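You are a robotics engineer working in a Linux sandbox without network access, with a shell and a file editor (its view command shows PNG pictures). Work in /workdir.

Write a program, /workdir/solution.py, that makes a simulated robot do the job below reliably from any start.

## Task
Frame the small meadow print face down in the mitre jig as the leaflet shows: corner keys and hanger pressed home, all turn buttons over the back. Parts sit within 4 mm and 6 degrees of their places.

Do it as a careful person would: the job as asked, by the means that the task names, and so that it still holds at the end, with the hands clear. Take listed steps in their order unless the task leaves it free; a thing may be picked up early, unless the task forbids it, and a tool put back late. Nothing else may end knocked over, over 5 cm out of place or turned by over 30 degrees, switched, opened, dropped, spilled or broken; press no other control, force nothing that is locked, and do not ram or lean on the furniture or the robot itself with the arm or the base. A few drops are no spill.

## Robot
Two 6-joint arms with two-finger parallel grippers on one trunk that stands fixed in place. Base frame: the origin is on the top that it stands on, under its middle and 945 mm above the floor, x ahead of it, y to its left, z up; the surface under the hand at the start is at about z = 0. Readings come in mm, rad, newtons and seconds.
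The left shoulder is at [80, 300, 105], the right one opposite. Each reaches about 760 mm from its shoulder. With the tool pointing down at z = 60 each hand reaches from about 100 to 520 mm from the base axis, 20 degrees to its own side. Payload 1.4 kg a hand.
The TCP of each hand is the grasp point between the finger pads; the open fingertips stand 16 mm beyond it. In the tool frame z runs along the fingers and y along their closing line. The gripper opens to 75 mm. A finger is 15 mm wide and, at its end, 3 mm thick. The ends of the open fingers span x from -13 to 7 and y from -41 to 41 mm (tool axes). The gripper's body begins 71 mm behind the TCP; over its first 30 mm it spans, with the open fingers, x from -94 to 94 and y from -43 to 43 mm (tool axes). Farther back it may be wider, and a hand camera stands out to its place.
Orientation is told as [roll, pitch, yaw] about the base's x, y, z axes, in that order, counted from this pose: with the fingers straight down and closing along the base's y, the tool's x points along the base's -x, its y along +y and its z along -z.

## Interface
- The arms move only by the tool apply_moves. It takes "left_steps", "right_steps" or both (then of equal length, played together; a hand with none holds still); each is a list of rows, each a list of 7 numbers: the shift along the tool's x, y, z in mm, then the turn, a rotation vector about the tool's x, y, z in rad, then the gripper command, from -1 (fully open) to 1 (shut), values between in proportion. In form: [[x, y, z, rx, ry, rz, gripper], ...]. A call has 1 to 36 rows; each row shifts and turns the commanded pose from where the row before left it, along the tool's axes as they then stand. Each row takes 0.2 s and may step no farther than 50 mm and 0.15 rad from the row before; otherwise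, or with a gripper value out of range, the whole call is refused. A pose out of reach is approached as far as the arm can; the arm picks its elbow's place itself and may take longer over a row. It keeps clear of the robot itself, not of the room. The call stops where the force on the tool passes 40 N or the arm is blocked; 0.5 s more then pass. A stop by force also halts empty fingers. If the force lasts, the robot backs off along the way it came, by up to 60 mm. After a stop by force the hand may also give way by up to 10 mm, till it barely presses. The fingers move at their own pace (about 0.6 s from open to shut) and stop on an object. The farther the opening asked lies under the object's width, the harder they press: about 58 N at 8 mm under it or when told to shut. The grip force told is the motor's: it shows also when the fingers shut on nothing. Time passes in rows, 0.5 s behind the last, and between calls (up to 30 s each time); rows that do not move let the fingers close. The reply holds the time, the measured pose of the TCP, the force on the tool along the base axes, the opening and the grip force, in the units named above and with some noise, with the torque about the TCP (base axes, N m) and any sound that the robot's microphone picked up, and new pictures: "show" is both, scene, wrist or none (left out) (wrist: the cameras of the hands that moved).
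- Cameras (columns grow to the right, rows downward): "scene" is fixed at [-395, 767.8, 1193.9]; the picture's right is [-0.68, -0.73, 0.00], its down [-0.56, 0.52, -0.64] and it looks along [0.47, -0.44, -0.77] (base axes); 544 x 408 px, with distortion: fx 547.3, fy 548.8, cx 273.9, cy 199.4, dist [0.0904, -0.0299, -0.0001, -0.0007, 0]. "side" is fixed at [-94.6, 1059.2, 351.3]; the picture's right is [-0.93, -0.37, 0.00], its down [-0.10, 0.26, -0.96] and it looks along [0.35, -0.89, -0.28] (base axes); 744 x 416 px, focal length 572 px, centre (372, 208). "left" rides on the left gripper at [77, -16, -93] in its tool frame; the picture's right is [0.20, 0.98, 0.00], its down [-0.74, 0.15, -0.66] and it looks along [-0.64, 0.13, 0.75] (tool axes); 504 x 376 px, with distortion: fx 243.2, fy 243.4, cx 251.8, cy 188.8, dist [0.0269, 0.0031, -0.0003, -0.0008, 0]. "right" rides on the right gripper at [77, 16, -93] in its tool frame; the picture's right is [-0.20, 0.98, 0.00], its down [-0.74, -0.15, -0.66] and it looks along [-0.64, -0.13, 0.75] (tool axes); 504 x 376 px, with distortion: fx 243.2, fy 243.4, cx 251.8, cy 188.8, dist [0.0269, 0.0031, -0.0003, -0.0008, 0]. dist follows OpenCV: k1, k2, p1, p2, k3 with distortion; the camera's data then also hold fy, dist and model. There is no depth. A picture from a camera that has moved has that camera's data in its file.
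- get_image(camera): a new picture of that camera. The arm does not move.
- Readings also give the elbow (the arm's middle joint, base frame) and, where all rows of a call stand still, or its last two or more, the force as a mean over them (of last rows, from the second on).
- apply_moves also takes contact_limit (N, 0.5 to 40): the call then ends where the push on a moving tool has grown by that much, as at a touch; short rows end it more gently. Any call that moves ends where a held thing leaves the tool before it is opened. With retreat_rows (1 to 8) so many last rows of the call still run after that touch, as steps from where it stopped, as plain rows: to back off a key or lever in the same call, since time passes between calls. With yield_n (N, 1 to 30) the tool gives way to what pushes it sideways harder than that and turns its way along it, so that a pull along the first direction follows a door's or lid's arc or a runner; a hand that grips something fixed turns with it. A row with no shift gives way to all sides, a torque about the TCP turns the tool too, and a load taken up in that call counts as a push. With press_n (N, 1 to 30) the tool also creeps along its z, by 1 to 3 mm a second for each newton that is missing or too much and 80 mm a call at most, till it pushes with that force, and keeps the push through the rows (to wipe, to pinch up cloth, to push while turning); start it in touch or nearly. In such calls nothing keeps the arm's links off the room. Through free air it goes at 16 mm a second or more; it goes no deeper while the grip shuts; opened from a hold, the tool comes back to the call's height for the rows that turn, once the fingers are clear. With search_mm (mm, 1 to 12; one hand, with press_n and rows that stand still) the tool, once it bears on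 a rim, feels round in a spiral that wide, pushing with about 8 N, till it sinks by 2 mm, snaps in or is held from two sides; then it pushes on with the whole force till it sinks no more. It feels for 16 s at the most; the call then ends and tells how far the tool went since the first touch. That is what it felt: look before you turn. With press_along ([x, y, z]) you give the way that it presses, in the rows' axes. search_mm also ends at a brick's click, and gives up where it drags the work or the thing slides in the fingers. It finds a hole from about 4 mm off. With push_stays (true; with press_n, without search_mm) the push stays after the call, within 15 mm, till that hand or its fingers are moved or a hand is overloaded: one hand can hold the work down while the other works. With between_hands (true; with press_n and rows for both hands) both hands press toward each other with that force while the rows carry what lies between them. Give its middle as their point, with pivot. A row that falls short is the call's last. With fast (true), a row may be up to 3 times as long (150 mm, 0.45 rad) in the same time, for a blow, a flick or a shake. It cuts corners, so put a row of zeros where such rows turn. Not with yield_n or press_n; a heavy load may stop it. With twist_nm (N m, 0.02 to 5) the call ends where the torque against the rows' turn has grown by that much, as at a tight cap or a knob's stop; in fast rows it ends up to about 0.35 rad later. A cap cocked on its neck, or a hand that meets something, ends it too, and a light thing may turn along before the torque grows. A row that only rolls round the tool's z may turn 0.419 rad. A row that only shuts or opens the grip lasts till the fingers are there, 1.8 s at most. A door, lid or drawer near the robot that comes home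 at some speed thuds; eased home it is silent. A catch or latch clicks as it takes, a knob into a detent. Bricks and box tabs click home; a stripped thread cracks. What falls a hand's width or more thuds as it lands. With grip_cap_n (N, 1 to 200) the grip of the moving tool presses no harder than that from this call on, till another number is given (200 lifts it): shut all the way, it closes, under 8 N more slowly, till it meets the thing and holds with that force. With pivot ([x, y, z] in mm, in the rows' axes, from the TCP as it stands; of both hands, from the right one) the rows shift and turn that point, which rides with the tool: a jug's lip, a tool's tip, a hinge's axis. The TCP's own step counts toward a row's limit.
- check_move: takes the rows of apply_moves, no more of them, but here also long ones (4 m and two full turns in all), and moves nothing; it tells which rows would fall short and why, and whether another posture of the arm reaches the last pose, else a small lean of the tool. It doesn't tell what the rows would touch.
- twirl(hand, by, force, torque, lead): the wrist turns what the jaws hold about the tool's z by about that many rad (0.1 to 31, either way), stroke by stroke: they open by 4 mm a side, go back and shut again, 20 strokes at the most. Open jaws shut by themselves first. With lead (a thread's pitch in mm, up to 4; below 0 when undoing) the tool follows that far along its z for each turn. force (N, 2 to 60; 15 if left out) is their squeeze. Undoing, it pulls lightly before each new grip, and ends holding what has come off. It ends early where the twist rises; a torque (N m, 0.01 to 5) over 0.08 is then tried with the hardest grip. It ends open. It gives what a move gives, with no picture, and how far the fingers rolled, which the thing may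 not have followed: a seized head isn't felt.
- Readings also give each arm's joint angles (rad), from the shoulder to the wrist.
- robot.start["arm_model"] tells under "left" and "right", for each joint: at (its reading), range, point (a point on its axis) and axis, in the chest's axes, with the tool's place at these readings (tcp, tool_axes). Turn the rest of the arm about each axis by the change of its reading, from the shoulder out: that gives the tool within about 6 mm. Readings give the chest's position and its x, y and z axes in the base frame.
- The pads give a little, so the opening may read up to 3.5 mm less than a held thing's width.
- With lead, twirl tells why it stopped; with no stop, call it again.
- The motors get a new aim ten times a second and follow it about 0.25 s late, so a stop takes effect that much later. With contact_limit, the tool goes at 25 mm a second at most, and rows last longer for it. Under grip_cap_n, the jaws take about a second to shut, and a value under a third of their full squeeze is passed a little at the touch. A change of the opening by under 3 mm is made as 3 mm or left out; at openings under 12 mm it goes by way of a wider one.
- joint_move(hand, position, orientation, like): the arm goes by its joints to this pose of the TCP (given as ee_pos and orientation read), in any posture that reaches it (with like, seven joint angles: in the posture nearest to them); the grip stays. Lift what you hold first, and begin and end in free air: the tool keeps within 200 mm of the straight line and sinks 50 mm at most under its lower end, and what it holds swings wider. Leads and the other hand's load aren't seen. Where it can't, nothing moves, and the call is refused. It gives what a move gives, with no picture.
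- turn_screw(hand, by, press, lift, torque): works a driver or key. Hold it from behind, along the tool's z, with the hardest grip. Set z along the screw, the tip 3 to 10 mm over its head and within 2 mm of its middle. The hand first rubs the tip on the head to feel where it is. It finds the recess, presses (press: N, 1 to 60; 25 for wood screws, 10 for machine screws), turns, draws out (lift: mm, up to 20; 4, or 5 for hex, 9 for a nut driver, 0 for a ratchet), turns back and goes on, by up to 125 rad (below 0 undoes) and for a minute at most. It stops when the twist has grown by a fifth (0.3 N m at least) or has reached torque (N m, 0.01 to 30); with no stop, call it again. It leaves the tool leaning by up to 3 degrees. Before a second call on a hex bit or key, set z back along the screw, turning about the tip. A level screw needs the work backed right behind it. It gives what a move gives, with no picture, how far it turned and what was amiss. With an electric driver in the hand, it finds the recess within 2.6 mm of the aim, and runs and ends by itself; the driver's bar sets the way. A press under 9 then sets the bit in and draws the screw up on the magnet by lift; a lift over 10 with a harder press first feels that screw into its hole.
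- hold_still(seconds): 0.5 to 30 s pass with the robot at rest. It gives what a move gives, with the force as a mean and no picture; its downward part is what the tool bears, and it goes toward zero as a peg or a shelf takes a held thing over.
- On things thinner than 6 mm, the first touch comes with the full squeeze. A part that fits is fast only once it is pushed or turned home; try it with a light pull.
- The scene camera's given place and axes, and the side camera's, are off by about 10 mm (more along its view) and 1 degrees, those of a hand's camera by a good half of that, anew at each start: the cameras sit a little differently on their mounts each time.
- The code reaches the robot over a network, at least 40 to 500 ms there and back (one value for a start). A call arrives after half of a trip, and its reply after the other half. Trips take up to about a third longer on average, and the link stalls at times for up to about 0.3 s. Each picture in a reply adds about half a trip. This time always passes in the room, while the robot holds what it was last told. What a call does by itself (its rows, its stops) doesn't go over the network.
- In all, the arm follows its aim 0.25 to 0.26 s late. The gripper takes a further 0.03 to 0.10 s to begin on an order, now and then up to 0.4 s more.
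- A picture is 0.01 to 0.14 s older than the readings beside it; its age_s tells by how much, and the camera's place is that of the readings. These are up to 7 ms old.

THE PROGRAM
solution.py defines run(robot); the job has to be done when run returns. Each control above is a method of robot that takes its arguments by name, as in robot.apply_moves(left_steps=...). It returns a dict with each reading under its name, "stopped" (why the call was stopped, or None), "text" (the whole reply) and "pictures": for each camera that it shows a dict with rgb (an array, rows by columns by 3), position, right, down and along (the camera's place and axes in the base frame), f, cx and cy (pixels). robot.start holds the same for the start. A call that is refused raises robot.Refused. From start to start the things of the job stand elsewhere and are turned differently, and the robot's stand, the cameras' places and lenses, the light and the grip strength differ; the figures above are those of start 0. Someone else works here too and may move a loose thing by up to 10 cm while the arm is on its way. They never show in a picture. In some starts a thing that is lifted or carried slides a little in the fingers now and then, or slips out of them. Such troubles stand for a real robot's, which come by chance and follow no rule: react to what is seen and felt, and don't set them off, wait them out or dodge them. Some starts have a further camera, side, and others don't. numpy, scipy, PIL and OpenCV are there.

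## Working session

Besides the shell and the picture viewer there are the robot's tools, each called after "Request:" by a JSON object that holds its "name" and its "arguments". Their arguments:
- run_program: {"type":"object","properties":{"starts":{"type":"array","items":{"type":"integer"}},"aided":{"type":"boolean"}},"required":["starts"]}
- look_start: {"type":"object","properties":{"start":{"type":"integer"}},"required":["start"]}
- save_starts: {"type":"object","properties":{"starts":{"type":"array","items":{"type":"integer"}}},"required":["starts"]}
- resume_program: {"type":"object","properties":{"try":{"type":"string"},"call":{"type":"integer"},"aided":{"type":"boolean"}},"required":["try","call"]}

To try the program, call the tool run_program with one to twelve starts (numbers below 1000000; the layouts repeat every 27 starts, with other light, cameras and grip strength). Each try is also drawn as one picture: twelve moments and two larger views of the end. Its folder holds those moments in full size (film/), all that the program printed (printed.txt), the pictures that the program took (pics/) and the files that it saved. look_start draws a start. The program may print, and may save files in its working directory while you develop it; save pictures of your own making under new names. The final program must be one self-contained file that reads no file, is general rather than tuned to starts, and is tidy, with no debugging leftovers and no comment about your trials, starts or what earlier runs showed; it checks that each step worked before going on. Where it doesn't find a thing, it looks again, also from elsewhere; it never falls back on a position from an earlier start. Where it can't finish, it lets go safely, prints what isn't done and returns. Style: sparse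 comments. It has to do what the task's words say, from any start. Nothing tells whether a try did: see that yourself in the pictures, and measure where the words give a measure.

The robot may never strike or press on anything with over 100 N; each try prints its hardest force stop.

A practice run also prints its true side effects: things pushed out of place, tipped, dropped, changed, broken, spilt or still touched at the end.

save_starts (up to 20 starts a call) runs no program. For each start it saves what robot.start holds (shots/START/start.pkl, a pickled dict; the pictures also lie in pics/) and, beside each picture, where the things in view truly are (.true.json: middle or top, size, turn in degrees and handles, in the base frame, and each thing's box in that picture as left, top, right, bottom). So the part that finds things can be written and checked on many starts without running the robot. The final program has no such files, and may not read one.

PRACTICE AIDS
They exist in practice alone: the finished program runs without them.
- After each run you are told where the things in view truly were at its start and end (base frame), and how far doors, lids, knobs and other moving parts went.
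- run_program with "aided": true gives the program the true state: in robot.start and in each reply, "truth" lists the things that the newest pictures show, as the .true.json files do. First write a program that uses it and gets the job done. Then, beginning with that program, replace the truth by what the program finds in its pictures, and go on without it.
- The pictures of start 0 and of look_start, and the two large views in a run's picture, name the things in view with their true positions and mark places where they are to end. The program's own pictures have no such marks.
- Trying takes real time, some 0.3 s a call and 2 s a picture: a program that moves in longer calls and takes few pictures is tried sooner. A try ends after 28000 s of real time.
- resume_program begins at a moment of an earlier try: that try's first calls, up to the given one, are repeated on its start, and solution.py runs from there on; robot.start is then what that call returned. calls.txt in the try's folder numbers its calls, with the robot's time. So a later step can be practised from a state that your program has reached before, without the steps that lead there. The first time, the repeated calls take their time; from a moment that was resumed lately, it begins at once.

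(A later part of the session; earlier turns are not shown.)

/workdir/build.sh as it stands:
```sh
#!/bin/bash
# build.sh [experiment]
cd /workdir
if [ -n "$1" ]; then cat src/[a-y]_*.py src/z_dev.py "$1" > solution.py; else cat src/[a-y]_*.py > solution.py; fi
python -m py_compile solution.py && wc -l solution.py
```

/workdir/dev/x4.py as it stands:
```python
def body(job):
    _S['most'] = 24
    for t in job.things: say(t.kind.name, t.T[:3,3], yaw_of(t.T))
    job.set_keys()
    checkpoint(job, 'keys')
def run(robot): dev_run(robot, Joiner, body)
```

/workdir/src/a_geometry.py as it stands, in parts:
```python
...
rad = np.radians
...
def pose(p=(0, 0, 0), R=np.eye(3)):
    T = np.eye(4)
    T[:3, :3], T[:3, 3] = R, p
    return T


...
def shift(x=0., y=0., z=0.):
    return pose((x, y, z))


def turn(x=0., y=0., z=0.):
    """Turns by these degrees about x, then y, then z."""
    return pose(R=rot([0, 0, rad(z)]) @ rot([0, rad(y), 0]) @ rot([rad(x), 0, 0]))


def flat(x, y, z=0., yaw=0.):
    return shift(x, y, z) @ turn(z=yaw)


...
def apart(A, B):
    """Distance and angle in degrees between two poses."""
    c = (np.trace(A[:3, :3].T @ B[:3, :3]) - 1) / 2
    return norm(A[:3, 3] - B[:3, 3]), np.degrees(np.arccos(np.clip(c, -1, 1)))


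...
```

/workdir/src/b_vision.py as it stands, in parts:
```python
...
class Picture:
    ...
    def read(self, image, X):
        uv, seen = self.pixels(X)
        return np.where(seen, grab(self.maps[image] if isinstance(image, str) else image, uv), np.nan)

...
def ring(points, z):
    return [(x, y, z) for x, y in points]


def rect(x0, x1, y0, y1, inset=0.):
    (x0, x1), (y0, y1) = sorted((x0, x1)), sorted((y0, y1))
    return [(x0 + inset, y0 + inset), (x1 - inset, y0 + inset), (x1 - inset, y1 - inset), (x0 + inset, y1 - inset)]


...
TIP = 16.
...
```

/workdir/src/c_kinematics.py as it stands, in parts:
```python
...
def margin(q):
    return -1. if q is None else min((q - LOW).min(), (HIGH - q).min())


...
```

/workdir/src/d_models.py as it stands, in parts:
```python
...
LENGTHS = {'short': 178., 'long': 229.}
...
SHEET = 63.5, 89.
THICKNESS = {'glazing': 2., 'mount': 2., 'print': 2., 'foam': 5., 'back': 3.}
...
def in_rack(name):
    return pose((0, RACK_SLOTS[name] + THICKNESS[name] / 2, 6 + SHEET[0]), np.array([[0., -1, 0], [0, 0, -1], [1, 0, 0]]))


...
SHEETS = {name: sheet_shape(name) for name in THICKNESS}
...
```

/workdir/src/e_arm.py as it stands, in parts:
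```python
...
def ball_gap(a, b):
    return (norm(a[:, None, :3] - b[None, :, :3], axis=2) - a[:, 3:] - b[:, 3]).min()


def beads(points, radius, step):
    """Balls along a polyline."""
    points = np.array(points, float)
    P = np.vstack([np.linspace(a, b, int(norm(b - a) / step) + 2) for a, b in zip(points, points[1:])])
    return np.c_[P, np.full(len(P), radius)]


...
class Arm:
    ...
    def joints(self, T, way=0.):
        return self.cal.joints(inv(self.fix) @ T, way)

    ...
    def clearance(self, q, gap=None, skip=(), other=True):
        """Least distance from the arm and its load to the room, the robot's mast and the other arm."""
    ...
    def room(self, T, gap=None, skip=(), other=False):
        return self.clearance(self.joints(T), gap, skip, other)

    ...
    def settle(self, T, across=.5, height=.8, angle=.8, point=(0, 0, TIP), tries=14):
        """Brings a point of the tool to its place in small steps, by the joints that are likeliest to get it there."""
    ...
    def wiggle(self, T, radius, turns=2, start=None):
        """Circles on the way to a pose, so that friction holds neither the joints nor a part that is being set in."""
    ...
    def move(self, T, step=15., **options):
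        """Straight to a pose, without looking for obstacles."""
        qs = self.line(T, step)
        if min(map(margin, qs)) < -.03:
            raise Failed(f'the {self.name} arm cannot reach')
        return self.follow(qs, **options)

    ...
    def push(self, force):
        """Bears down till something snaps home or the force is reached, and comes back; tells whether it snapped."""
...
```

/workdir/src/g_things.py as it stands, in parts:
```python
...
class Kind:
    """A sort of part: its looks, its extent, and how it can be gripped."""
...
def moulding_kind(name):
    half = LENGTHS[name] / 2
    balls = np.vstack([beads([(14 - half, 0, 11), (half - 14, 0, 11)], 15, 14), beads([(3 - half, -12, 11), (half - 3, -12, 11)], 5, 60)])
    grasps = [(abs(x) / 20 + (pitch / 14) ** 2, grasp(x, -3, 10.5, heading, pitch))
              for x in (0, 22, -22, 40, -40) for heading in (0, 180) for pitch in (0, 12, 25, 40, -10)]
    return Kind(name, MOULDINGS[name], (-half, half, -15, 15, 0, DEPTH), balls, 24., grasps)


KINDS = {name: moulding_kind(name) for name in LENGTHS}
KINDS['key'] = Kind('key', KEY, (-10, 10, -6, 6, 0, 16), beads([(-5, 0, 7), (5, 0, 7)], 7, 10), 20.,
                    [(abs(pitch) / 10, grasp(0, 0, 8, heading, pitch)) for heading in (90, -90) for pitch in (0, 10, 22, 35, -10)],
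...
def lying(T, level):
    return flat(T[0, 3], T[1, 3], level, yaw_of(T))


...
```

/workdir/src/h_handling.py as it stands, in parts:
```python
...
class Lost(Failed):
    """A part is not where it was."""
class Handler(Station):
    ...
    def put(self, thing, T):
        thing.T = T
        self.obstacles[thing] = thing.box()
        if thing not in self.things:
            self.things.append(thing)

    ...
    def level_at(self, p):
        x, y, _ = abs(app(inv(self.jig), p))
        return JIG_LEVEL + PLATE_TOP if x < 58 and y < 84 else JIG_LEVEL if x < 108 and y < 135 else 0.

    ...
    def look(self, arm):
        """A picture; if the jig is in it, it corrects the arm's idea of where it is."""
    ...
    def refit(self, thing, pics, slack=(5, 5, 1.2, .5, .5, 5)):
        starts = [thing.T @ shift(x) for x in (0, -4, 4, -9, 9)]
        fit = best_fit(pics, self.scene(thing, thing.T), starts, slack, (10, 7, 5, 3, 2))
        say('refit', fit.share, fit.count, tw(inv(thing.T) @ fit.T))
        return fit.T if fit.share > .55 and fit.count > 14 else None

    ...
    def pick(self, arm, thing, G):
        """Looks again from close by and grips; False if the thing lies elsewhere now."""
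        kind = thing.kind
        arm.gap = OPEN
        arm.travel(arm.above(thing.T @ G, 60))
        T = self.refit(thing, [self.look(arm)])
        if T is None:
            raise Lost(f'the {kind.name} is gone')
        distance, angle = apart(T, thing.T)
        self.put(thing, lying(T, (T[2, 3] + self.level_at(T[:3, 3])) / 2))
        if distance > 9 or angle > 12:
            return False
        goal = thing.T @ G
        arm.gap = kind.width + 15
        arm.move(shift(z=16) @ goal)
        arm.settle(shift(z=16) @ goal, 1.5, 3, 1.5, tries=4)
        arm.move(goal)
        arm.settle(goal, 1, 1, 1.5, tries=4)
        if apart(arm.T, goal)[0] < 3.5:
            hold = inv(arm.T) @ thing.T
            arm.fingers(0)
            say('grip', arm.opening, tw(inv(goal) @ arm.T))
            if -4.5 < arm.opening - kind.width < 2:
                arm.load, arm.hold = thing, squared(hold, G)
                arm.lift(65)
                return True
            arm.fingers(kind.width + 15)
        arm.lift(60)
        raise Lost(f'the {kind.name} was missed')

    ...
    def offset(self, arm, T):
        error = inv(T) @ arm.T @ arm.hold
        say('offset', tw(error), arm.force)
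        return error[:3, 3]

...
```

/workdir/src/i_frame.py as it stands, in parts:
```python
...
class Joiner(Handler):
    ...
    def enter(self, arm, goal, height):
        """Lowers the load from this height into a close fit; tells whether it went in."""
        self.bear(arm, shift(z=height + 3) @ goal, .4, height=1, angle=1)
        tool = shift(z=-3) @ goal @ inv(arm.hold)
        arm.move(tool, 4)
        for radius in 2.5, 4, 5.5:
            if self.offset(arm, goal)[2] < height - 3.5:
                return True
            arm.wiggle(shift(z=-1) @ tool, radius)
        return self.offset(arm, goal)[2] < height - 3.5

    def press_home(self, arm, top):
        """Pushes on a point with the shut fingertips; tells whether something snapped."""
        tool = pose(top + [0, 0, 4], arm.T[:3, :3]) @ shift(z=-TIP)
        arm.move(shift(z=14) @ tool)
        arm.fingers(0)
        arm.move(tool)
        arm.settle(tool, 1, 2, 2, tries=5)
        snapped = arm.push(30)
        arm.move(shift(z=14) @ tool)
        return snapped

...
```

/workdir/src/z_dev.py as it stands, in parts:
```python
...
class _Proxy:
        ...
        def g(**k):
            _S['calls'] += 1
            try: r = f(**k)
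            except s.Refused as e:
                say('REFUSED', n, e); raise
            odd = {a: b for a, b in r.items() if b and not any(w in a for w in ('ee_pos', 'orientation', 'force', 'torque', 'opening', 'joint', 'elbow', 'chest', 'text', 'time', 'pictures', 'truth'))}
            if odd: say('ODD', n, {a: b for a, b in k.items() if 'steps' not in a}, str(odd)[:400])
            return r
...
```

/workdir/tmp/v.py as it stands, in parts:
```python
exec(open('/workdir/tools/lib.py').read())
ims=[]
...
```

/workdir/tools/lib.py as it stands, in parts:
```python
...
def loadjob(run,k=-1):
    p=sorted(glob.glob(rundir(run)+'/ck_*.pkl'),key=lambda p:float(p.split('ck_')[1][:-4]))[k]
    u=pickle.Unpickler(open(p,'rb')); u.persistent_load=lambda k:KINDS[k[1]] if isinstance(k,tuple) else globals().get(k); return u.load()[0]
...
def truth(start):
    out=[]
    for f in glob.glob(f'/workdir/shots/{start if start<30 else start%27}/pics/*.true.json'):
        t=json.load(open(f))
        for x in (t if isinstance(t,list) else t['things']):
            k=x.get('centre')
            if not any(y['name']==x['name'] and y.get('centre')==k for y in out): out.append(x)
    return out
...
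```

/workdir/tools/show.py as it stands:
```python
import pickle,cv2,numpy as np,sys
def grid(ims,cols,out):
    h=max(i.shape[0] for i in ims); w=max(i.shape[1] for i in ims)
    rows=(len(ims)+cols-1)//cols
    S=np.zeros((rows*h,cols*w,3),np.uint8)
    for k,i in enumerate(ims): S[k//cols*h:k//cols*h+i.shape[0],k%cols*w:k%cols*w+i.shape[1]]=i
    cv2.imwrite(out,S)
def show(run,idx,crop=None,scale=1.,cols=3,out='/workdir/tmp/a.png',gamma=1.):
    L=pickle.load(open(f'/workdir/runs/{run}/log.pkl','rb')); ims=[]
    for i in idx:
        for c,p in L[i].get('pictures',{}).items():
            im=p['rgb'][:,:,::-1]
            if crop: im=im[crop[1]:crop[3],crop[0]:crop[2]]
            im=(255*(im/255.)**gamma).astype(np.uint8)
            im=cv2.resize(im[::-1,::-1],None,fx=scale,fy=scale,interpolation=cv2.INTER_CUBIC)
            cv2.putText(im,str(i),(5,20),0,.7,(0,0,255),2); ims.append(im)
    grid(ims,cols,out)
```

Request:
{"name": "resume_program", "arguments": {"try": "013_start10", "call": 239, "aided": true}}

```text
start 10: the program ran to its end; ended at 643 s after 154 calls; force stops 0; side effects: kf key1 is still touched; picture: runs/016_start10/film.png
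truly, at the start (base frame, mm): long walnut moulding middle [299.0, 358.0, 11.0], turned 2.0 degrees; short walnut moulding middle [367.0, 502.0, 11.0], turned 1.0 degrees; long walnut moulding middle [466.0, 614.0, 11.0], turned -147.0 degrees; short walnut moulding middle [386.0, 427.0, 11.0], turned 1.0 degrees; acrylic glazing middle [468.0, -203.0, 70.0], turned 0.0 degrees; window mount middle [468.0, -273.0, 70.0], turned 1.0 degrees; small meadow print middle [468.0, -167.0, 70.0], turned 0.0 degrees; foam filler sheet middle [468.0, -240.0, 70.0], turned 0.0 degrees; hardboard back middle [469.0, -314.0, 70.0], turned 1.0 degrees; dovetail key middle [132.0, 68.0, 8.0], turned -35.0 degrees; dovetail key middle [381.0, -386.0, 8.0], turned -65.0 degrees; dovetail key middle [226.0, -284.0, 8.0], turned -92.0 degrees; second turn button middle [348.0, 362.0, 26.0], turned to 0.0 degrees (shut 0.0, open 110.0); slotted sheet holder middle [468.0, -240.0, 13.0], turned -89.0 degrees; sixth turn button middle [396.0, 430.0, 26.0], turned to 0.0 degrees (shut 0.0, open 110.0); first turn button middle [270.0, 359.0, 26.0], turned to 0.0 degrees (shut 0.0, open 110.0)
truly, at the end (base frame, mm): long walnut moulding middle [374.0, 114.0, 23.0], turned 90.0 degrees; short walnut moulding middle [300.0, 214.0, 23.0], turned 180.0 degrees; long walnut moulding middle [226.0, 115.0, 23.0], turned -90.0 degrees; short walnut moulding middle [300.0, 15.0, 23.0], turned 0.0 degrees; acrylic glazing middle [468.0, -203.0, 70.0], turned 0.0 degrees; window mount middle [468.0, -273.0, 70.0], turned 1.0 degrees; small meadow print middle [468.0, -167.0, 70.0], turned 0.0 degrees; foam filler sheet middle [468.0, -240.0, 70.0], turned 0.0 degrees; hardboard back middle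 [469.0, -314.0, 70.0], turned 1.0 degrees; dovetail key middle [375.0, 14.0, 28.0], turned 88.0 degrees; dovetail key middle [225.0, 17.0, 77.0], turned 0.0 degrees; dovetail key middle [225.0, 215.0, 28.0], turned -90.0 degrees; dovetail key middle [375.0, 214.0, 28.0], turned 180.0 degrees; press-on hanger middle [363.0, -74.0, 5.0], turned 38.0 degrees; fifth turn button middle [228.0, 65.0, 38.0], turned to 0.0 degrees (shut 0.0, open 110.0); sixth turn button middle [310.0, 17.0, 38.0], turned to 0.0 degrees (shut 0.0, open 110.0)
truly, parts that move: second turn button turns from 0 (shut) to 110 (open) degrees: 0 at the start, 0 to 0 on the way, 0 at the end; sixth turn button turns from 0 (shut) to 110 (open) degrees: 0 at the start, 0 to 0 on the way, 0 at the end; first turn button turns from 0 (shut) to 110 (open) degrees: 0 at the start, 0 to 0 on the way, 0 at the end; fifth turn button turns from 0 (shut) to 110 (open) degrees: 0 at the start, 0 to 0 on the way, 0 at the end; third turn button turns from 0 (shut) to 110 (open) degrees: 0 at the start, 0 to 0 on the way, 0 at the end; fourth turn button turns from 0 (shut) to 110 (open) degrees: 0 at the start, 0 to 0 on the way, 0 at the end
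<run_path>.Failed: a key does not enter its slot
```

```bash
cd /workdir; cut -c1-130 runs/016_start10/log.txt | grep -v anchor | sed -n '11,90p'
```

```text
[240 p0] plan key [240.84 -85.87   0.  ] 4.36 left 5 [374.64 215.4   28.  ] 135.06 True
[243 p1] refit 1.0 31 [-1.02  0.14 -0.12 -0.14  0.02  0.2 ]
[247 p1] grip 18.9 [-0.58  0.35  0.19  0.07 -0.    0.49]
[251 p2] hold 1.0 18 [-1.07 -0.01  0.27 -0.01 -0.25  0.01]
[251 p2] slot 1.0 53 [-0.52  0.46  0.    0.    0.    0.29]
[266 p2] offset [ 0.41 -0.15 -0.06  0.31 -0.59  2.07] [ 2.7 -1.1  0.1]
[267 p2] offset [-0.6  -1.1  -2.06 -0.02  0.14  0.24] [0.4 0.4 1.5]
[272 p2] push 12.0 [1.6 0.3 8. ] [376.6  214.31  34.9 ] False
[273 p2] ODD apply_moves {} {'heard': 'snap'}
[273 p2] push 24.0 [ 5.3  0.7 14. ] [376.1  213.69  33.1 ] True
[275 p2] plan key [132.47  68.86   0.  ] 6.45 left 1 [374.84  15.2   28.  ] -134.94 True
[278 p3] refit 1.0 32 [-1.43  0.58 -0.42  0.11  0.07 -1.38]
[281 p3] grip 18.9 [ 0.29  0.48  0.89  0.32 -0.12 -0.18]
[285 p4] hold 1.0 19 [ 0.21  0.01  0.45 -0.   -0.17  0.  ]
[285 p4] slot 1.0 53 [ 0.64  0.21  0.    0.    0.   -0.95]
[293 p4] offset [-0.09 -0.11  0.8   0.12  0.18  0.6 ] [ 0.7 -1.8  1.8]
[294 p4] offset [ 0.05  0.93 -3.47  0.05  0.02  0.12] [ 1.5 -1.3  2.3]
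[303 p4] push 12.0 [ 5.3 -5.1  0.6] [375.39  13.72  35.41] False
[304 p4] push 24.0 [ 3.1 -3.3  6.9] [375.63  13.64  34.49] False
[305 p4] push 36.0 [ 3.7 -3.5 10.8] [375.36  13.7   34.33] False
[306 p4] push 48.0 [ 2.4 -1.8 15.2] [375.49  13.64  33.69] False
[307 p4] ODD apply_moves {} {'heard': 'snap'}
[307 p4] push 60.0 [ 0.6 -0.5 18.4] [375.92  13.37  32.66] True
[309 p4] plan key [ 225.36 -282.9     0.  ] 13.54 right 5 [300.2   60.23  17.1 ] 30.06 False
[312 p5] refit 1.0 41 [-0.68 -2.52 -0.49 -0.13  0.14  4.03]
[317 p5] grip 18.9 [-0.82 -0.26 -0.31 -0.14 -0.04  0.36]
[322 p6] hold 0.91 21 [ 0.07  0.04  0.27  0.01 -0.31 -0.01]
[324 p6] offset [-0.96 -0.08  0.02 -0.21  0.    0.01] [-1.6 -1.1  0. ]
[325 p6] offset [-0.94  0.12  0.74 -0.15  0.1  -0.02] [-0.3 -1.2  3.4]
[327 p6] plan key [299.32  59.86  17.1 ] 3.53 left 5 [225.44 215.25  28.  ] 45.06 True
[331 p7] refit 0.67 24 [-0.36  0.56  0.14 -0.   -0.05 -0.6 ]
[334 p7] grip 18.9 [-1.17  0.13  0.24 -0.05 -0.07 -0.06]
[338 p8] hold 1.0 19 [-0.59 -0.05  0.47 -0.   -0.22  0.01]
[338 p8] slot 1.0 51 [-0.21 -0.13  0.01  0.    0.    0.14]
[340 p8] offset [ 0.18 -0.18 -0.88  0.39  0.06  0.32] [0.  0.5 0.7]
[341 p8] offset [ 0.55 -0.49 -3.59  0.46  0.1   0.03] [0.  0.3 1.1]
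[346 p8] push 12.0 [ 1.7 -0.1  8.1] [225.93 214.15  34.76] False
[347 p8] ODD apply_moves {} {'heard': 'snap'}
[347 p8] push 24.0 [ 3.  -1.4 19.2] [226.12 214.18  33.25] True
[349 p8] plan key [ 381.81 -385.59    0.  ] 3.94 right 5 [225.64  15.05  28.  ] 135.06 True
[352 p9] refit 1.0 43 [-1.21 -0.38 -0.11 -0.07  0.09  0.06]
[358 p9] grip 18.9 [ 0.31  0.07  1.73 -0.02  0.11 -0.12]
[366 p10] hold 1.0 17 [-3.37 -0.02 -0.24 -0.   -0.16  0.  ]
[366 p10] slot 1.0 61 [-0.19  0.31  0.02  0.    0.   -0.16]
[368 p10] offset [ 0.23  0.1  -0.28 -0.02  0.11 -0.65] [0.8 0.1 2.2]
[369 p10] offset [-0.08 -0.26  3.25 -0.04  0.13 -0.22] [2.6 4.5 8.2]
[370 p10] offset [-0.2  -0.24  2.88 -0.74 -0.   -0.24] [-1.3 -0.2  4.2]
[371 p10] offset [-0.16 -0.21  2.85 -0.91 -0.06 -0.25] [-1.6 -2.8  2.9]
[372 p10] offset [-0.14  0.02  2.91 -0.78 -0.05 -0.26] [-1.  -0.8  4.6]
[375 p11] hold 1.0 17 [-0.09 -0.02  0.09 -0.   -0.11  0.  ]
[375 p11] slot 1.0 61 [ 0.03 -0.12  0.02  0.    0.    0.14]
[379 p11] offset [ 0.09  0.37 -0.68 -0.34 -0.13  0.52] [ 0.8  1.5 -1.2]
[380 p11] offset [ 0.31 -0.38  3.58 -0.27 -0.06  0.19] [0.  1.8 6. ]
[381 p11] offset [ 0.22 -0.16  3.16 -0.58 -0.12  0.12] [0.9 0.8 3.6]
[382 p11] offset [ 0.35 -0.14  3.32 -0.75 -0.2   0.17] [-0.1  0.6  2.4]
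[383 p11] offset [ 0.47  0.11  3.43 -0.54 -0.2   0.13] [-1.2 -1.4  2.2]
[386 p12] hold 1.0 17 [-0.05 -0.01  0.08 -0.   -0.09  0.  ]
[386 p12] slot 1.0 61 [-0.06  0.01  0.02  0.    0.    0.15]
[387 p12] offset [-0.34  0.04  0.6  -0.16 -0.08 -0.09] [ 1.  -0.3  1.6]
[388 p12] offset [-0.23 -0.74  3.4  -0.16 -0.08 -0.1 ] [2.  1.6 6.7]
[389 p12] offset [ 0.02 -0.7   3.17 -0.47 -0.22 -0.13] [-0.5 -0.7  1.9]
[390 p12] offset [-0.04 -0.86  3.16 -0.7  -0.25 -0.1 ] [-1.4 -1.4  1.7]
[391 p12] offset [-0.05 -0.92  3.38 -0.75 -0.25 -0.07] [-1.8 -2.5  0.7]
[394 p13] hold 1.0 17 [ 0.02 -0.02  0.02 -0.   -0.06  0.  ]
[394 p13] Traceback (most recent call last):
  File "solution.py", line 1573, in dev_run
    try: body(job)
         ~~~~^^^^^
  File "solution.py", line 1580, in body
    job.set_keys()
    ~~~~~~~~~~~~^^
  File "solution.py", line 1520, in set_keys
    self.bring('key', 4, self.jig @ corner @ shift(z=16), self.press_key)
    ~~~~~~~~~~^^^^^^^^^^^^^^^^^^^^^^^^^^^^^^^^^^^^^^^^^^^^^^^^^^^^^^^^^^^
  File "solution.py", line 1415, in bring
    elif fit_in(arm, T, pic):
         ~~~~~~^^^^^^^^^^^^^
  File "solution.py", line 1500, in press_key
    raise Failed('a key does not enter its slot')
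<run_path>.Failed: a key does not enter its slot
```

```bash
cd /workdir; python - <<'E'
s=open('src/i_frame.py').read()
a=s.index("        for radius in 2.5, 4, 5.5:"); b=s.index("    def press_home(")
s=s[:a]+'''        for radius in 2.5, 4:
            if self.offset(arm, goal)[2] < height - 2.2:
                break
            arm.wiggle(shift(z=-1) @ tool, radius)
        if height - 5 < self.offset(arm, goal)[2] < height - 1.5:
            arm.push(16)
        return self.offset(arm, goal)[2] < height - 3.5

'''+s[b:]
open('src/i_frame.py','w').write(s)
s=open('src/h_handling.py').read()
a=s.index("        T = self.refit(thing, [self.look(arm)])"); b=s.index("        arm.move(goal)\n")
s=s[:a]+'''        for height in (16,) if kind.name in LENGTHS else (20, 16):
            T = self.refit(thing, [self.look(arm)])
            if T is None:
                raise Lost(f'the {kind.name} is gone')
            distance, angle = apart(T, thing.T)
            self.put(thing, lying(T, (T[2, 3] + self.level_at(T[:3, 3])) / 2))
            if distance > 9 or angle > 12:
                return False
            goal = thing.T @ G
            arm.gap = kind.width + 15
            arm.move(shift(z=height) @ goal)
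        arm.settle(shift(z=16) @ goal, 1.5, 3, 1.5, tries=4)
'''+s[b:]
open('src/h_handling.py','w').write(s)
E
./build.sh dev/x4.py; grep -n "CHECKP" runs/013_start1/log.txt | tail -1; tail -2 runs/013_start1/calls.txt
```

```text
1585 solution.py
78:[255 p48] CHECKPOINT small t 441.4
254 441.4 s apply_moves
255 441.4 s get_image
```

Request:
{"name": "resume_program", "arguments": {"try": "013_start10", "call": 239, "aided": true}}

```text
start 10: the program ran to its end; ended at 613 s after 156 calls; force stops 0; side effects: none; picture: runs/017_start10/film.png
truly, at the start (base frame, mm): long walnut moulding middle [299.0, 358.0, 11.0], turned 2.0 degrees; short walnut moulding middle [367.0, 502.0, 11.0], turned 1.0 degrees; long walnut moulding middle [466.0, 614.0, 11.0], turned -147.0 degrees; short walnut moulding middle [386.0, 427.0, 11.0], turned 1.0 degrees; acrylic glazing middle [468.0, -203.0, 70.0], turned 0.0 degrees; window mount middle [468.0, -273.0, 70.0], turned 1.0 degrees; small meadow print middle [468.0, -167.0, 70.0], turned 0.0 degrees; foam filler sheet middle [468.0, -240.0, 70.0], turned 0.0 degrees; hardboard back middle [469.0, -314.0, 70.0], turned 1.0 degrees; dovetail key middle [132.0, 68.0, 8.0], turned -35.0 degrees; dovetail key middle [381.0, -386.0, 8.0], turned -65.0 degrees; dovetail key middle [226.0, -284.0, 8.0], turned -92.0 degrees; second turn button middle [348.0, 362.0, 26.0], turned to 0.0 degrees (shut 0.0, open 110.0); slotted sheet holder middle [468.0, -240.0, 13.0], turned -89.0 degrees; sixth turn button middle [396.0, 430.0, 26.0], turned to 0.0 degrees (shut 0.0, open 110.0); first turn button middle [270.0, 359.0, 26.0], turned to 0.0 degrees (shut 0.0, open 110.0)
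truly, at the end (base frame, mm): long walnut moulding middle [374.0, 114.0, 23.0], turned 90.0 degrees; short walnut moulding middle [300.0, 214.0, 23.0], turned 180.0 degrees; long walnut moulding middle [226.0, 115.0, 23.0], turned -90.0 degrees; short walnut moulding middle [300.0, 15.0, 23.0], turned 0.0 degrees; acrylic glazing middle [468.0, -203.0, 70.0], turned 0.0 degrees; window mount middle [468.0, -273.0, 70.0], turned 1.0 degrees; small meadow print middle [468.0, -167.0, 70.0], turned 0.0 degrees; foam filler sheet middle [468.0, -240.0, 70.0], turned 0.0 degrees; hardboard back middle [469.0, -314.0, 70.0], turned 1.0 degrees; dovetail key middle [374.0, 14.0, 28.0], turned 89.0 degrees; dovetail key middle [225.0, 15.0, 28.0], turned 0.0 degrees; dovetail key middle [225.0, 215.0, 28.0], turned -89.0 degrees; dovetail key middle [374.0, 215.0, 28.0], turned 180.0 degrees; press-on hanger middle [363.0, -74.0, 5.0], turned 38.0 degrees; fifth turn button middle [228.0, 65.0, 38.0], turned to 0.0 degrees (shut 0.0, open 110.0); sixth turn button middle [310.0, 17.0, 38.0], turned to 0.0 degrees (shut 0.0, open 110.0)
truly, parts that move: second turn button turns from 0 (shut) to 110 (open) degrees: 0 at the start, 0 to 0 on the way, 0 at the end; sixth turn button turns from 0 (shut) to 110 (open) degrees: 0 at the start, 0 to 0 on the way, 0 at the end; first turn button turns from 0 (shut) to 110 (open) degrees: 0 at the start, 0 to 0 on the way, -0 at the end; fifth turn button turns from 0 (shut) to 110 (open) degrees: 0 at the start, 0 to 0 on the way, 0 at the end; third turn button turns from 0 (shut) to 110 (open) degrees: 0 at the start, 0 to 0 on the way, 0 at the end; fourth turn button turns from 0 (shut) to 110 (open) degrees: 0 at the start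, 0 to 0 on the way, 0 at the end
```

```bash
cd /workdir; cut -c1-110 runs/017_start10/log.txt | grep -vE "anchor|ODD|slot|False$" | sed -n '11,90p'
```

```text
[240 p0] plan key [240.84 -85.87   0.  ] 4.36 left 5 [374.64 215.4   28.  ] 135.06 True
[243 p1] refit 1.0 31 [-1.14  0.26  0.05 -0.14  0.04  0.12]
[246 p2] refit 1.0 37 [ 0.55 -0.76 -0.44 -0.22  0.    0.11]
[250 p2] grip 18.9 [ 0.49 -0.11 -0.6   0.04  0.05  0.22]
[254 p3] hold 1.0 19 [-0.04 -0.06  0.63  0.01 -0.28  0.  ]
[262 p3] offset [ 0.24 -0.22  0.3   0.08 -0.24  0.7 ] [-1.  -0.4  1.1]
[263 p3] offset [-0.15 -0.8  -3.46 -0.05  0.02 -0.01] [ 3.9 -0.3  1.5]
[263 p3] offset [-0.15 -0.8  -3.46 -0.05  0.02 -0.01] [ 3.9 -0.3  1.5]
[263 p3] offset [-0.15 -0.8  -3.46 -0.05  0.02 -0.01] [ 3.9 -0.3  1.5]
[272 p3] push 36.0 [ 3.6  1.8 18.7] [373.23 213.6   32.65] True
[274 p3] plan key [132.47  68.86   0.  ] 6.45 left 1 [374.84  15.2   28.  ] -134.94 True
[277 p4] refit 0.97 29 [-1.59  0.55 -0.62  0.11  0.08 -1.19]
[280 p5] refit 0.92 35 [ 0.11  0.4  -1.1   0.15  0.06  0.31]
[283 p5] grip 18.9 [ 0.38  0.52  0.53  0.2  -0.02  0.04]
[287 p6] hold 1.0 21 [ 0.63 -0.04  0.39 -0.   -0.18  0.  ]
[294 p6] offset [ 0.04 -0.32 -0.58 -0.03  0.06  0.05] [ 0.3  0.2 -1. ]
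[295 p6] offset [-0.03  0.48 -2.67  0.24  0.01 -0.18] [ 0.9 -0.9  2. ]
[295 p6] offset [-0.03  0.48 -2.67  0.24  0.01 -0.18] [ 0.9 -0.9  2. ]
[295 p6] offset [-0.03  0.48 -2.67  0.24  0.01 -0.18] [ 0.9 -0.9  2. ]
[304 p6] push 36.0 [ 3.  -3.5 15. ] [376.64  13.66  33.16] True
[309 p7] refit 0.98 41 [-0.69 -2.31 -0.38 -0.13  0.09  3.93]
[312 p8] refit 1.0 40 [ 0.17 -0.29 -0.66 -0.19  0.06 -0.17]
[316 p8] grip 18.9 [-0.36  0.79 -0.7  -0.33 -0.44 -0.23]
[321 p9] hold 0.91 21 [ 0.13  0.07  0.31 -0.   -0.28  0.  ]
[322 p9] offset [-0.71  1.3   1.87  0.07 -0.26  0.21] [0.5 1.6 1.1]
[323 p9] offset [-0.97  1.24  1.93  0.1  -0.24  0.2 ] [-0.4 -0.2  1.9]
[325 p9] plan key [298.73  60.82  17.1 ] 3.52 left 5 [225.44 215.25  28.  ] 45.06 True
[329 p10] refit 0.68 25 [-0.65  0.78  0.1  -0.05 -0.01  0.9 ]
[332 p11] refit 0.87 33 [-0.01 -0.08 -0.06 -0.14 -0.03 -0.36]
[338 p11] grip 18.9 [-0.39  0.06 -0.52 -0.02 -0.15  0.18]
[342 p12] hold 1.0 21 [ 0.34 -0.12  0.56  0.01 -0.23 -0.01]
[347 p12] offset [-0.07 -0.09 -0.45 -0.11  0.14 -0.03] [ 1.6 -1.  -1. ]
[348 p12] offset [ 0.26 -0.46 -3.42  0.24  0.09  0.13] [ 0.5 -0.7  2.3]
[348 p12] offset [ 0.26 -0.46 -3.42  0.24  0.09  0.13] [ 0.5 -0.7  2.3]
[348 p12] offset [ 0.26 -0.46 -3.42  0.24  0.09  0.13] [ 0.5 -0.7  2.3]
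[354 p12] push 24.0 [ 2.  -1.5 18.7] [226.05 214.65  32.95] True
[356 p12] plan key [ 381.81 -385.59    0.  ] 3.94 right 5 [225.64  15.05  28.  ] 135.06 True
[359 p13] refit 1.0 44 [-1.32 -0.44 -0.14 -0.09  0.11  0.14]
[362 p14] refit 1.0 41 [-0.26 -1.62 -0.38 -0.2   0.12 -0.49]
[368 p14] grip 18.9 [-0.58 -0.12  0.71  0.31 -0.11  0.08]
[375 p15] hold 1.0 23 [ 0.66  0.06  0.43  0.   -0.28 -0.  ]
[381 p15] offset [ 0.12  0.16  0.2   0.02 -0.19  0.46] [0.4 0.  1.9]
[382 p15] offset [-0.28 -0.91 -2.55 -0.06  0.06  0.05] [0.5 0.5 2.1]
[382 p15] offset [-0.28 -0.91 -2.55 -0.06  0.06  0.05] [0.5 0.5 2.1]
[382 p15] offset [-0.28 -0.91 -2.55 -0.06  0.06  0.05] [0.5 0.5 2.1]
[393 p15] push 48.0 [ 1.   2.6 16.4] [224.87  14.73  32.02] True
[396 p15] CHECKPOINT keys t 612.8
[396 p15] END real 134.57 cpu 5.17
```

```bash
cd /workdir; cat > tmp/s1.py <<'E'
exec(open('/workdir/tools/lib.py').read())
def edge_grasp(x,y,direction,side,depth=13):
    a=rad(direction); z=np.array([np.cos(a),np.sin(a),0]); yy=np.array([0,0,side*1.])
    return pose((x,y,1),np.stack([np.cross(yy,z),yy,z],1))@shift(z=depth-TIP)
for run in '017_start10','013_start1':
    job=loadjob(run); J=job.jig; print(run,J[:2,3]); L=job.left
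    for side in 1,-1:
        for d in -60,-75,-90,-105,-120:
            out=[]
            for gx in -35,25:
                G=edge_grasp(gx,89,d,side)
                for th in 15,20,28:
                    S=J@shift(0,-90.5,8)@turn(x=th)@shift(0,89,0); q=L.joints(S@G)
                    out.append('%5.2f/%3.0f'%(margin(q),max(-99,L.clearance(q,4,('low',),False))))
                S=J@shift(0,88,30)@turn(x=55)@shift(0,-89+13,0); q=L.joints(S@G@shift(y=side*12)); out.append('R%5.2f/%3.0f |'%(margin(q),max(-99,L.clearance(q,24,('low',),False))))
            print(side,d,*out, L.joints(J@shift(0,-90.5,8)@turn(x=20)@shift(0,89,0)@G))
E
python tmp/s1.py
```

```text
017_start10 [300.14 115.23]
1 -60 -0.30/-99 -0.28/-99 -0.29/-99 R-0.54/-99 | -0.16/-99 -0.25/-99 -0.33/-99 R-0.64/-99 | [ 0.04 -0.4   3.03 -0.45 -0.99  2.28]
1 -75 -0.85/-99 -1.07/-99 -0.89/-99 R-0.84/-99 | -1.00/-99 -0.93/-99 -0.83/-99 R-0.88/-99 | [ 0.17 -0.16  2.67  0.38 -1.22  2.96]
1 -90 -0.17/-99 -0.39/-99 -0.73/-99 R-1.12/-99 | -0.31/-99 -0.53/-99 -0.82/-99 R-1.13/-99 | [ 0.21  0.22  2.28  1.21 -1.17 -2.56]
1 -105 -0.09/-99 -0.12/-99 -0.40/-99 R-0.90/-99 | -0.18/-99 -0.18/-99 -0.44/-99 R-0.90/-99 | [ 0.19  0.47  1.99  1.64 -1.   -2.21]
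1 -120 -0.29/-99 -0.29/-99 -0.31/-99 R-0.75/-99 | -0.42/-99 -0.41/-99 -0.40/-99 R-0.75/-99 | [ 0.15  0.67  1.74  1.91 -0.82 -2.05]
-1 -60  0.06/ 24  0.12/ 29  0.23/ 41 R 0.31/  9 |  0.22/ 24  0.28/ 42  0.39/ 59 R 0.47/ 10 | [ 0.21 -0.07  2.67 -0.23 -1.12 -0.65]
-1 -75  0.18/ 27  0.27/ 30  0.42/ 44 R 0.54/  9 |  0.19/ 27  0.28/ 44  0.43/ 59 R 0.74/  9 | [ 0.19  0.16  2.3   0.5  -1.22 -0.11]
-1 -90  0.21/ 28  0.30/ 44  0.37/ 59 R 0.53/ 10 |  0.18/ 28  0.28/ 42  0.36/ 59 R 0.49/ 10 | [ 0.15  0.46  1.91  1.22 -1.19  0.46]
-1 -105 -0.14/-99 -0.08/-99 -0.00/-99 R 0.25/  9 | -0.28/-99 -0.19/-99 -0.10/-99 R 0.16/ 10 | [ 0.09  0.72  1.58  1.69 -1.08  0.81]
-1 -120 -0.38/-99 -0.34/-99 -0.29/-99 R-0.01/-99 | -0.57/-99 -0.52/-99 -0.46/-99 R-0.16/-99 | [ 0.02  0.93  1.29  2.02 -0.94  1.  ]
013_start1 [300.29 -85.12]
1 -60 -0.01/-99  0.05/ 31  0.21/ 57 R 0.15/  9 |  0.11/  0  0.16/ 17  0.17/ 46 R-0.01/-99 | [-0.94  0.08  2.79 -1.03 -0.1   1.79]
1 -75 -0.03/-99  0.05/ 41  0.18/ 58 R 0.03/  9 |  0.14/ 20  0.15/ 34  0.08/ 58 R-0.12/-99 | [-0.75  0.02  2.75 -0.85 -0.54  1.88]
1 -90  0.06/ 28  0.09/ 44  0.03/ 58 R-0.13/-99 |  0.06/ 27 -0.02/-99 -0.11/-99 R-0.29/-99 | [-0.59  0.05  2.61 -0.55 -0.92  2.05]
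1 -105 -0.13/-99 -0.21/-99 -0.27/-99 R-0.37/-99 | -0.36/-99 -0.43/-99 -0.46/-99 R-0.52/-99 | [-0.49  0.17  2.34  0.03 -1.21  2.46]
1 -120 -1.10/-99 -0.98/-99 -0.83/-99 R-0.67/-99 | -0.75/-99 -0.94/-99 -1.07/-99 R-0.81/-99 | [-0.44  0.5   1.84  1.09 -1.3  -2.97]
-1 -60  0.03/ 24  0.11/ 41  0.28/ 58 R 0.52/  9 |  0.22/ 24  0.28/ 42  0.44/ 58 R 0.66/  9 | [-0.6   0.08  2.67 -0.88 -0.43 -1.24]
-1 -75  0.17/ 27  0.25/ 44  0.42/ 58 R 0.68/  9 |  0.39/ 27  0.46/ 44  0.61/ 58 R 0.86/  9 | [-0.5   0.17  2.49 -0.66 -0.77 -1.13]
-1 -90  0.37/ 27  0.45/ 44  0.62/ 58 R 0.88/  9 |  0.39/ 27  0.45/ 44  0.57/ 58 R 0.91/  9 | [-0.45  0.29  2.26 -0.32 -1.05 -0.93]
-1 -105  0.22/ 21  0.30/ 34  0.42/ 58 R 0.72/  9 |  0.18/ 12  0.26/ 21  0.39/ 38 R 0.56/  9 | [-0.43  0.48  1.91  0.28 -1.24 -0.53]
-1 -120  0.11/  1  0.18/ 18  0.30/ 44 R 0.36/  9 |  0.13/-46  0.20/-33  0.23/-13 R 0.13/-14 | [-0.45  0.82  1.35  1.24 -1.3   0.16]
```

```bash
cd /workdir; python - <<'E'
s=open('src/g_things.py').read()
s=s.replace('''KINDS = {name: moulding_kind(name) for name in LENGTHS}
''','''def edge_grasp(name, x, y, direction):
    """Tool pose that pinches a sheet at this point of its edge, the fingers pointing this way in its plane."""
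    return flat(x, y, THICKNESS[name] / 2, direction) @ pose(R=np.array([[0., 0, 1], [-1, 0, 0], [0, -1, 0]])) @ shift(z=BITE - TIP)


def sheet_kind(name):
    w, h = SHEET
    outline = ring(rect(-w, w, -h, h, 6), 1)
    balls = np.vstack([beads(outline + outline[:1], 8, 20), beads([(0, -45, 1), (0, 45, 1)], 8, 50)])
    grasps = [(abs(y + 35) / 40 + abs(pitch) / 15, edge_grasp(name, w, y, 180 + pitch)) for y in (-65, -35, 35, 60) for pitch in (-10, 0, 12, 25, 38)]
    return Kind(name, SHEETS[name], (-w, w, -h, h, 0, THICKNESS[name]), balls, THICKNESS[name], grasps)


BITE = 13.
KINDS = {name: moulding_kind(name) for name in LENGTHS} | {name: sheet_kind(name) for name in THICKNESS}
''')
open('src/g_things.py','w').write(s)
E
cat > tmp/s2.py <<'E'
exec(open('/workdir/tools/lib.py').read())
job=loadjob('017_start10'); L,R=job.arms
Gl=edge_grasp('print',24,89,-90); print(Gl)
print(in_rack('print')@KINDS['print'].grasps[6][1])
rng=np.random.default_rng(0)
L.gap=R.gap=30
for i,(c,Gr) in enumerate(KINDS['print'].grasps):
    best=[]
    for _ in range(500):
        x,y,z,yaw,pitch,roll=rng.uniform((200,-200,200,-90,-30,-30),(380,200,330,20,70,60))
        S=shift(x,y,z)@turn(z=yaw)@turn(y=pitch)@turn(x=roll)@pose(R=in_rack('print')[:3,:3])
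        m=min(margin(a.joints(S@G@shift(z=d))) for a,G in((L,Gl),(R,Gr)) for d in (0,-45))
        best.append((m,S,(x,y,z,yaw,pitch,roll)))
    m,S,v=max(best,key=lambda b:b[0])
    print(i,round(c,1),round(m,2),np.round(v),round(ball_gap(L.balls(L.joints(S@Gl)),R.balls(R.joints(S@Gr)))),round(L.room(S@Gl)),round(R.room(S@Gr)))
for s in range(27):
    if s==22: continue
    T=truth(s); g=[t for t in T if t['name']=='foam filler sheet'][0]; rack=flat(*g['centre'][:2],0,g['yaw']); out=[]
    for name in THICKNESS:
        ok=[(c+.15/min(m,.3),i,m) for i,(c,G) in enumerate(KINDS[name].grasps) for m in [min(margin(R.joints(shift(z=z)@rack@in_rack(name)@G)) for z in(0,50))] if m>.03]
        out.append('%2d/%.2f'%min(ok)[1:] if ok else 'NONE')
    print(s,np.round(g['centre'][:2]),round(g['yaw']),*out)
E
python tmp/s2.py
```

```text
[[-1.  0.  0. 24.]
 [-0.  0. -1. 92.]
 [ 0. -1.  0.  1.]
 [ 0.  0.  0.  1.]]
[[ -1.    0.   -0.   35. ]
 [  0.    1.    0.   72.9]
 [  0.    0.   -1.  136. ]
 [  0.    0.    0.    1. ]]
0 1.4 0.53 [341. -83. 207. -64.  25.  49.] 137 29 29
1 0.8 0.58 [352. -80. 210. -61.  18.  51.] 121 29 29
2 1.6 0.46 [ 375. -163.  246.  -76.   14.   55.] 94 29 29
3 2.4 0.53 [ 333. -105.  205.  -28.   17.   57.] 67 -16 29
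4 3.3 0.56 [ 352. -107.  209.  -46.   22.   51.] 40 29 29
5 0.7 0.42 [316. -28. 206. -38.  19.  59.] 107 8 29
6 0.0 0.4 [350.  30. 210. -47.  19.  40.] 100 29 29
7 0.8 0.45 [ 334. -192.  203.  -55.   -3.   54.] 73 29 29
8 1.7 0.37 [ 356. -181.  214.  -69.    5.   59.] 45 29 29
9 2.5 0.36 [372.  71. 219. -37.  17.  44.] 19 29 29
10 2.4 0.49 [356. -33. 255. -48.  14.  55.] 41 29 29
11 1.8 0.45 [ 329. -180.  205.  -67.   10.   55.] 42 29 29
12 2.5 0.4 [ 376. -103.  236.  -43.   -1.   47.] 21 29 29
13 3.4 0.44 [372. -79. 250. -36.  18.  56.] -6 29 29
14 4.3 0.37 [359. 141. 228.  -4.  22.  50.] -27 29 29
15 3.0 0.35 [364. -10. 230. -46.  37.  42.] 23 29 29
16 2.4 0.34 [311.  59. 326. -35.   1.  55.] 24 29 29
17 3.2 0.42 [285. -51. 212. -32.  15.  53.] 8 -49 29
18 4.0 0.25 [337.  51. 201.  -9.  31.  49.] -18 29 29
19 4.9 0.37 [366. -67. 244. -15.  16.  52.] -34 3 29
0 [ 465. -222.] -4  9/0.51  8/0.15  9/0.46  9/0.55  8/0.17
1 [ 487. -446.] 15  9/0.44  9/0.21  9/0.50  9/0.36 14/0.24
2 [ 475. -434.] 18  9/0.45  9/0.27  8/0.12  9/0.38 14/0.24
3 [ 436. -260.] 0  8/0.20  8/0.23  8/0.17  8/0.22  8/0.23
4 [ 440. -422.] 0  8/0.19  9/0.53  8/0.21  8/0.15  9/0.48
5 [ 448. -423.] -4  8/0.17  9/0.54  8/0.18  8/0.14  9/0.49
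6 [ 404. -416.] -11  8/0.26  8/0.24  8/0.26  8/0.25  8/0.21
7 [ 506. -224.] -3  9/0.44  9/0.51  9/0.31  9/0.48  9/0.52
8 [ 419. -426.] -3  8/0.23  8/0.17  8/0.25  8/0.21  9/0.51
9 [ 460. -418.] -6  8/0.13  9/0.54  8/0.14  9/0.56  9/0.50
10 [ 468. -240.] 0  9/0.55  8/0.14  9/0.51  8/0.12  8/0.14
11 [ 399. -217.] 5  8/0.25  8/0.28  8/0.22  8/0.27  8/0.28
12 [ 480. -215.] 6  9/0.53  9/0.56  9/0.50  9/0.55  9/0.55
13 [ 424. -435.] -5  8/0.22  8/0.15  8/0.23  8/0.19  9/0.51
14 [ 447. -215.] 2  8/0.14  8/0.19  9/0.53  8/0.17  8/0.20
15 [ 482. -448.] 13  9/0.46  9/0.28  9/0.51  9/0.38 14/0.28
16 [ 469. -254.] -2  9/0.55  8/0.14  9/0.51  8/0.12  8/0.15
17 [ 411. -421.] -5  8/0.25  8/0.20  8/0.26  8/0.23  8/0.15
18 [ 404. -239.] 1  8/0.25  8/0.28  8/0.22  8/0.27  8/0.28
19 [ 426. -436.] 12  8/0.19  9/0.43  8/0.23  8/0.13  9/0.35
20 [ 489. -417.] 1  9/0.52  9/0.44  9/0.55  9/0.49  9/0.36
21 [ 484. -417.] -5  9/0.54  9/0.49  9/0.55  9/0.52  9/0.45
23 [ 483. -217.] 1  9/0.51  9/0.55  9/0.46  9/0.54  9/0.56
24 [ 384. -485.] -17  8/0.25  8/0.21  8/0.26  8/0.23  8/0.16
25 [ 458. -455.] -21  9/0.55  9/0.55  9/0.53  9/0.56  9/0.54
26 [ 470. -248.] -21  9/0.41  8/0.13  9/0.32  9/0.48  8/0.19
```

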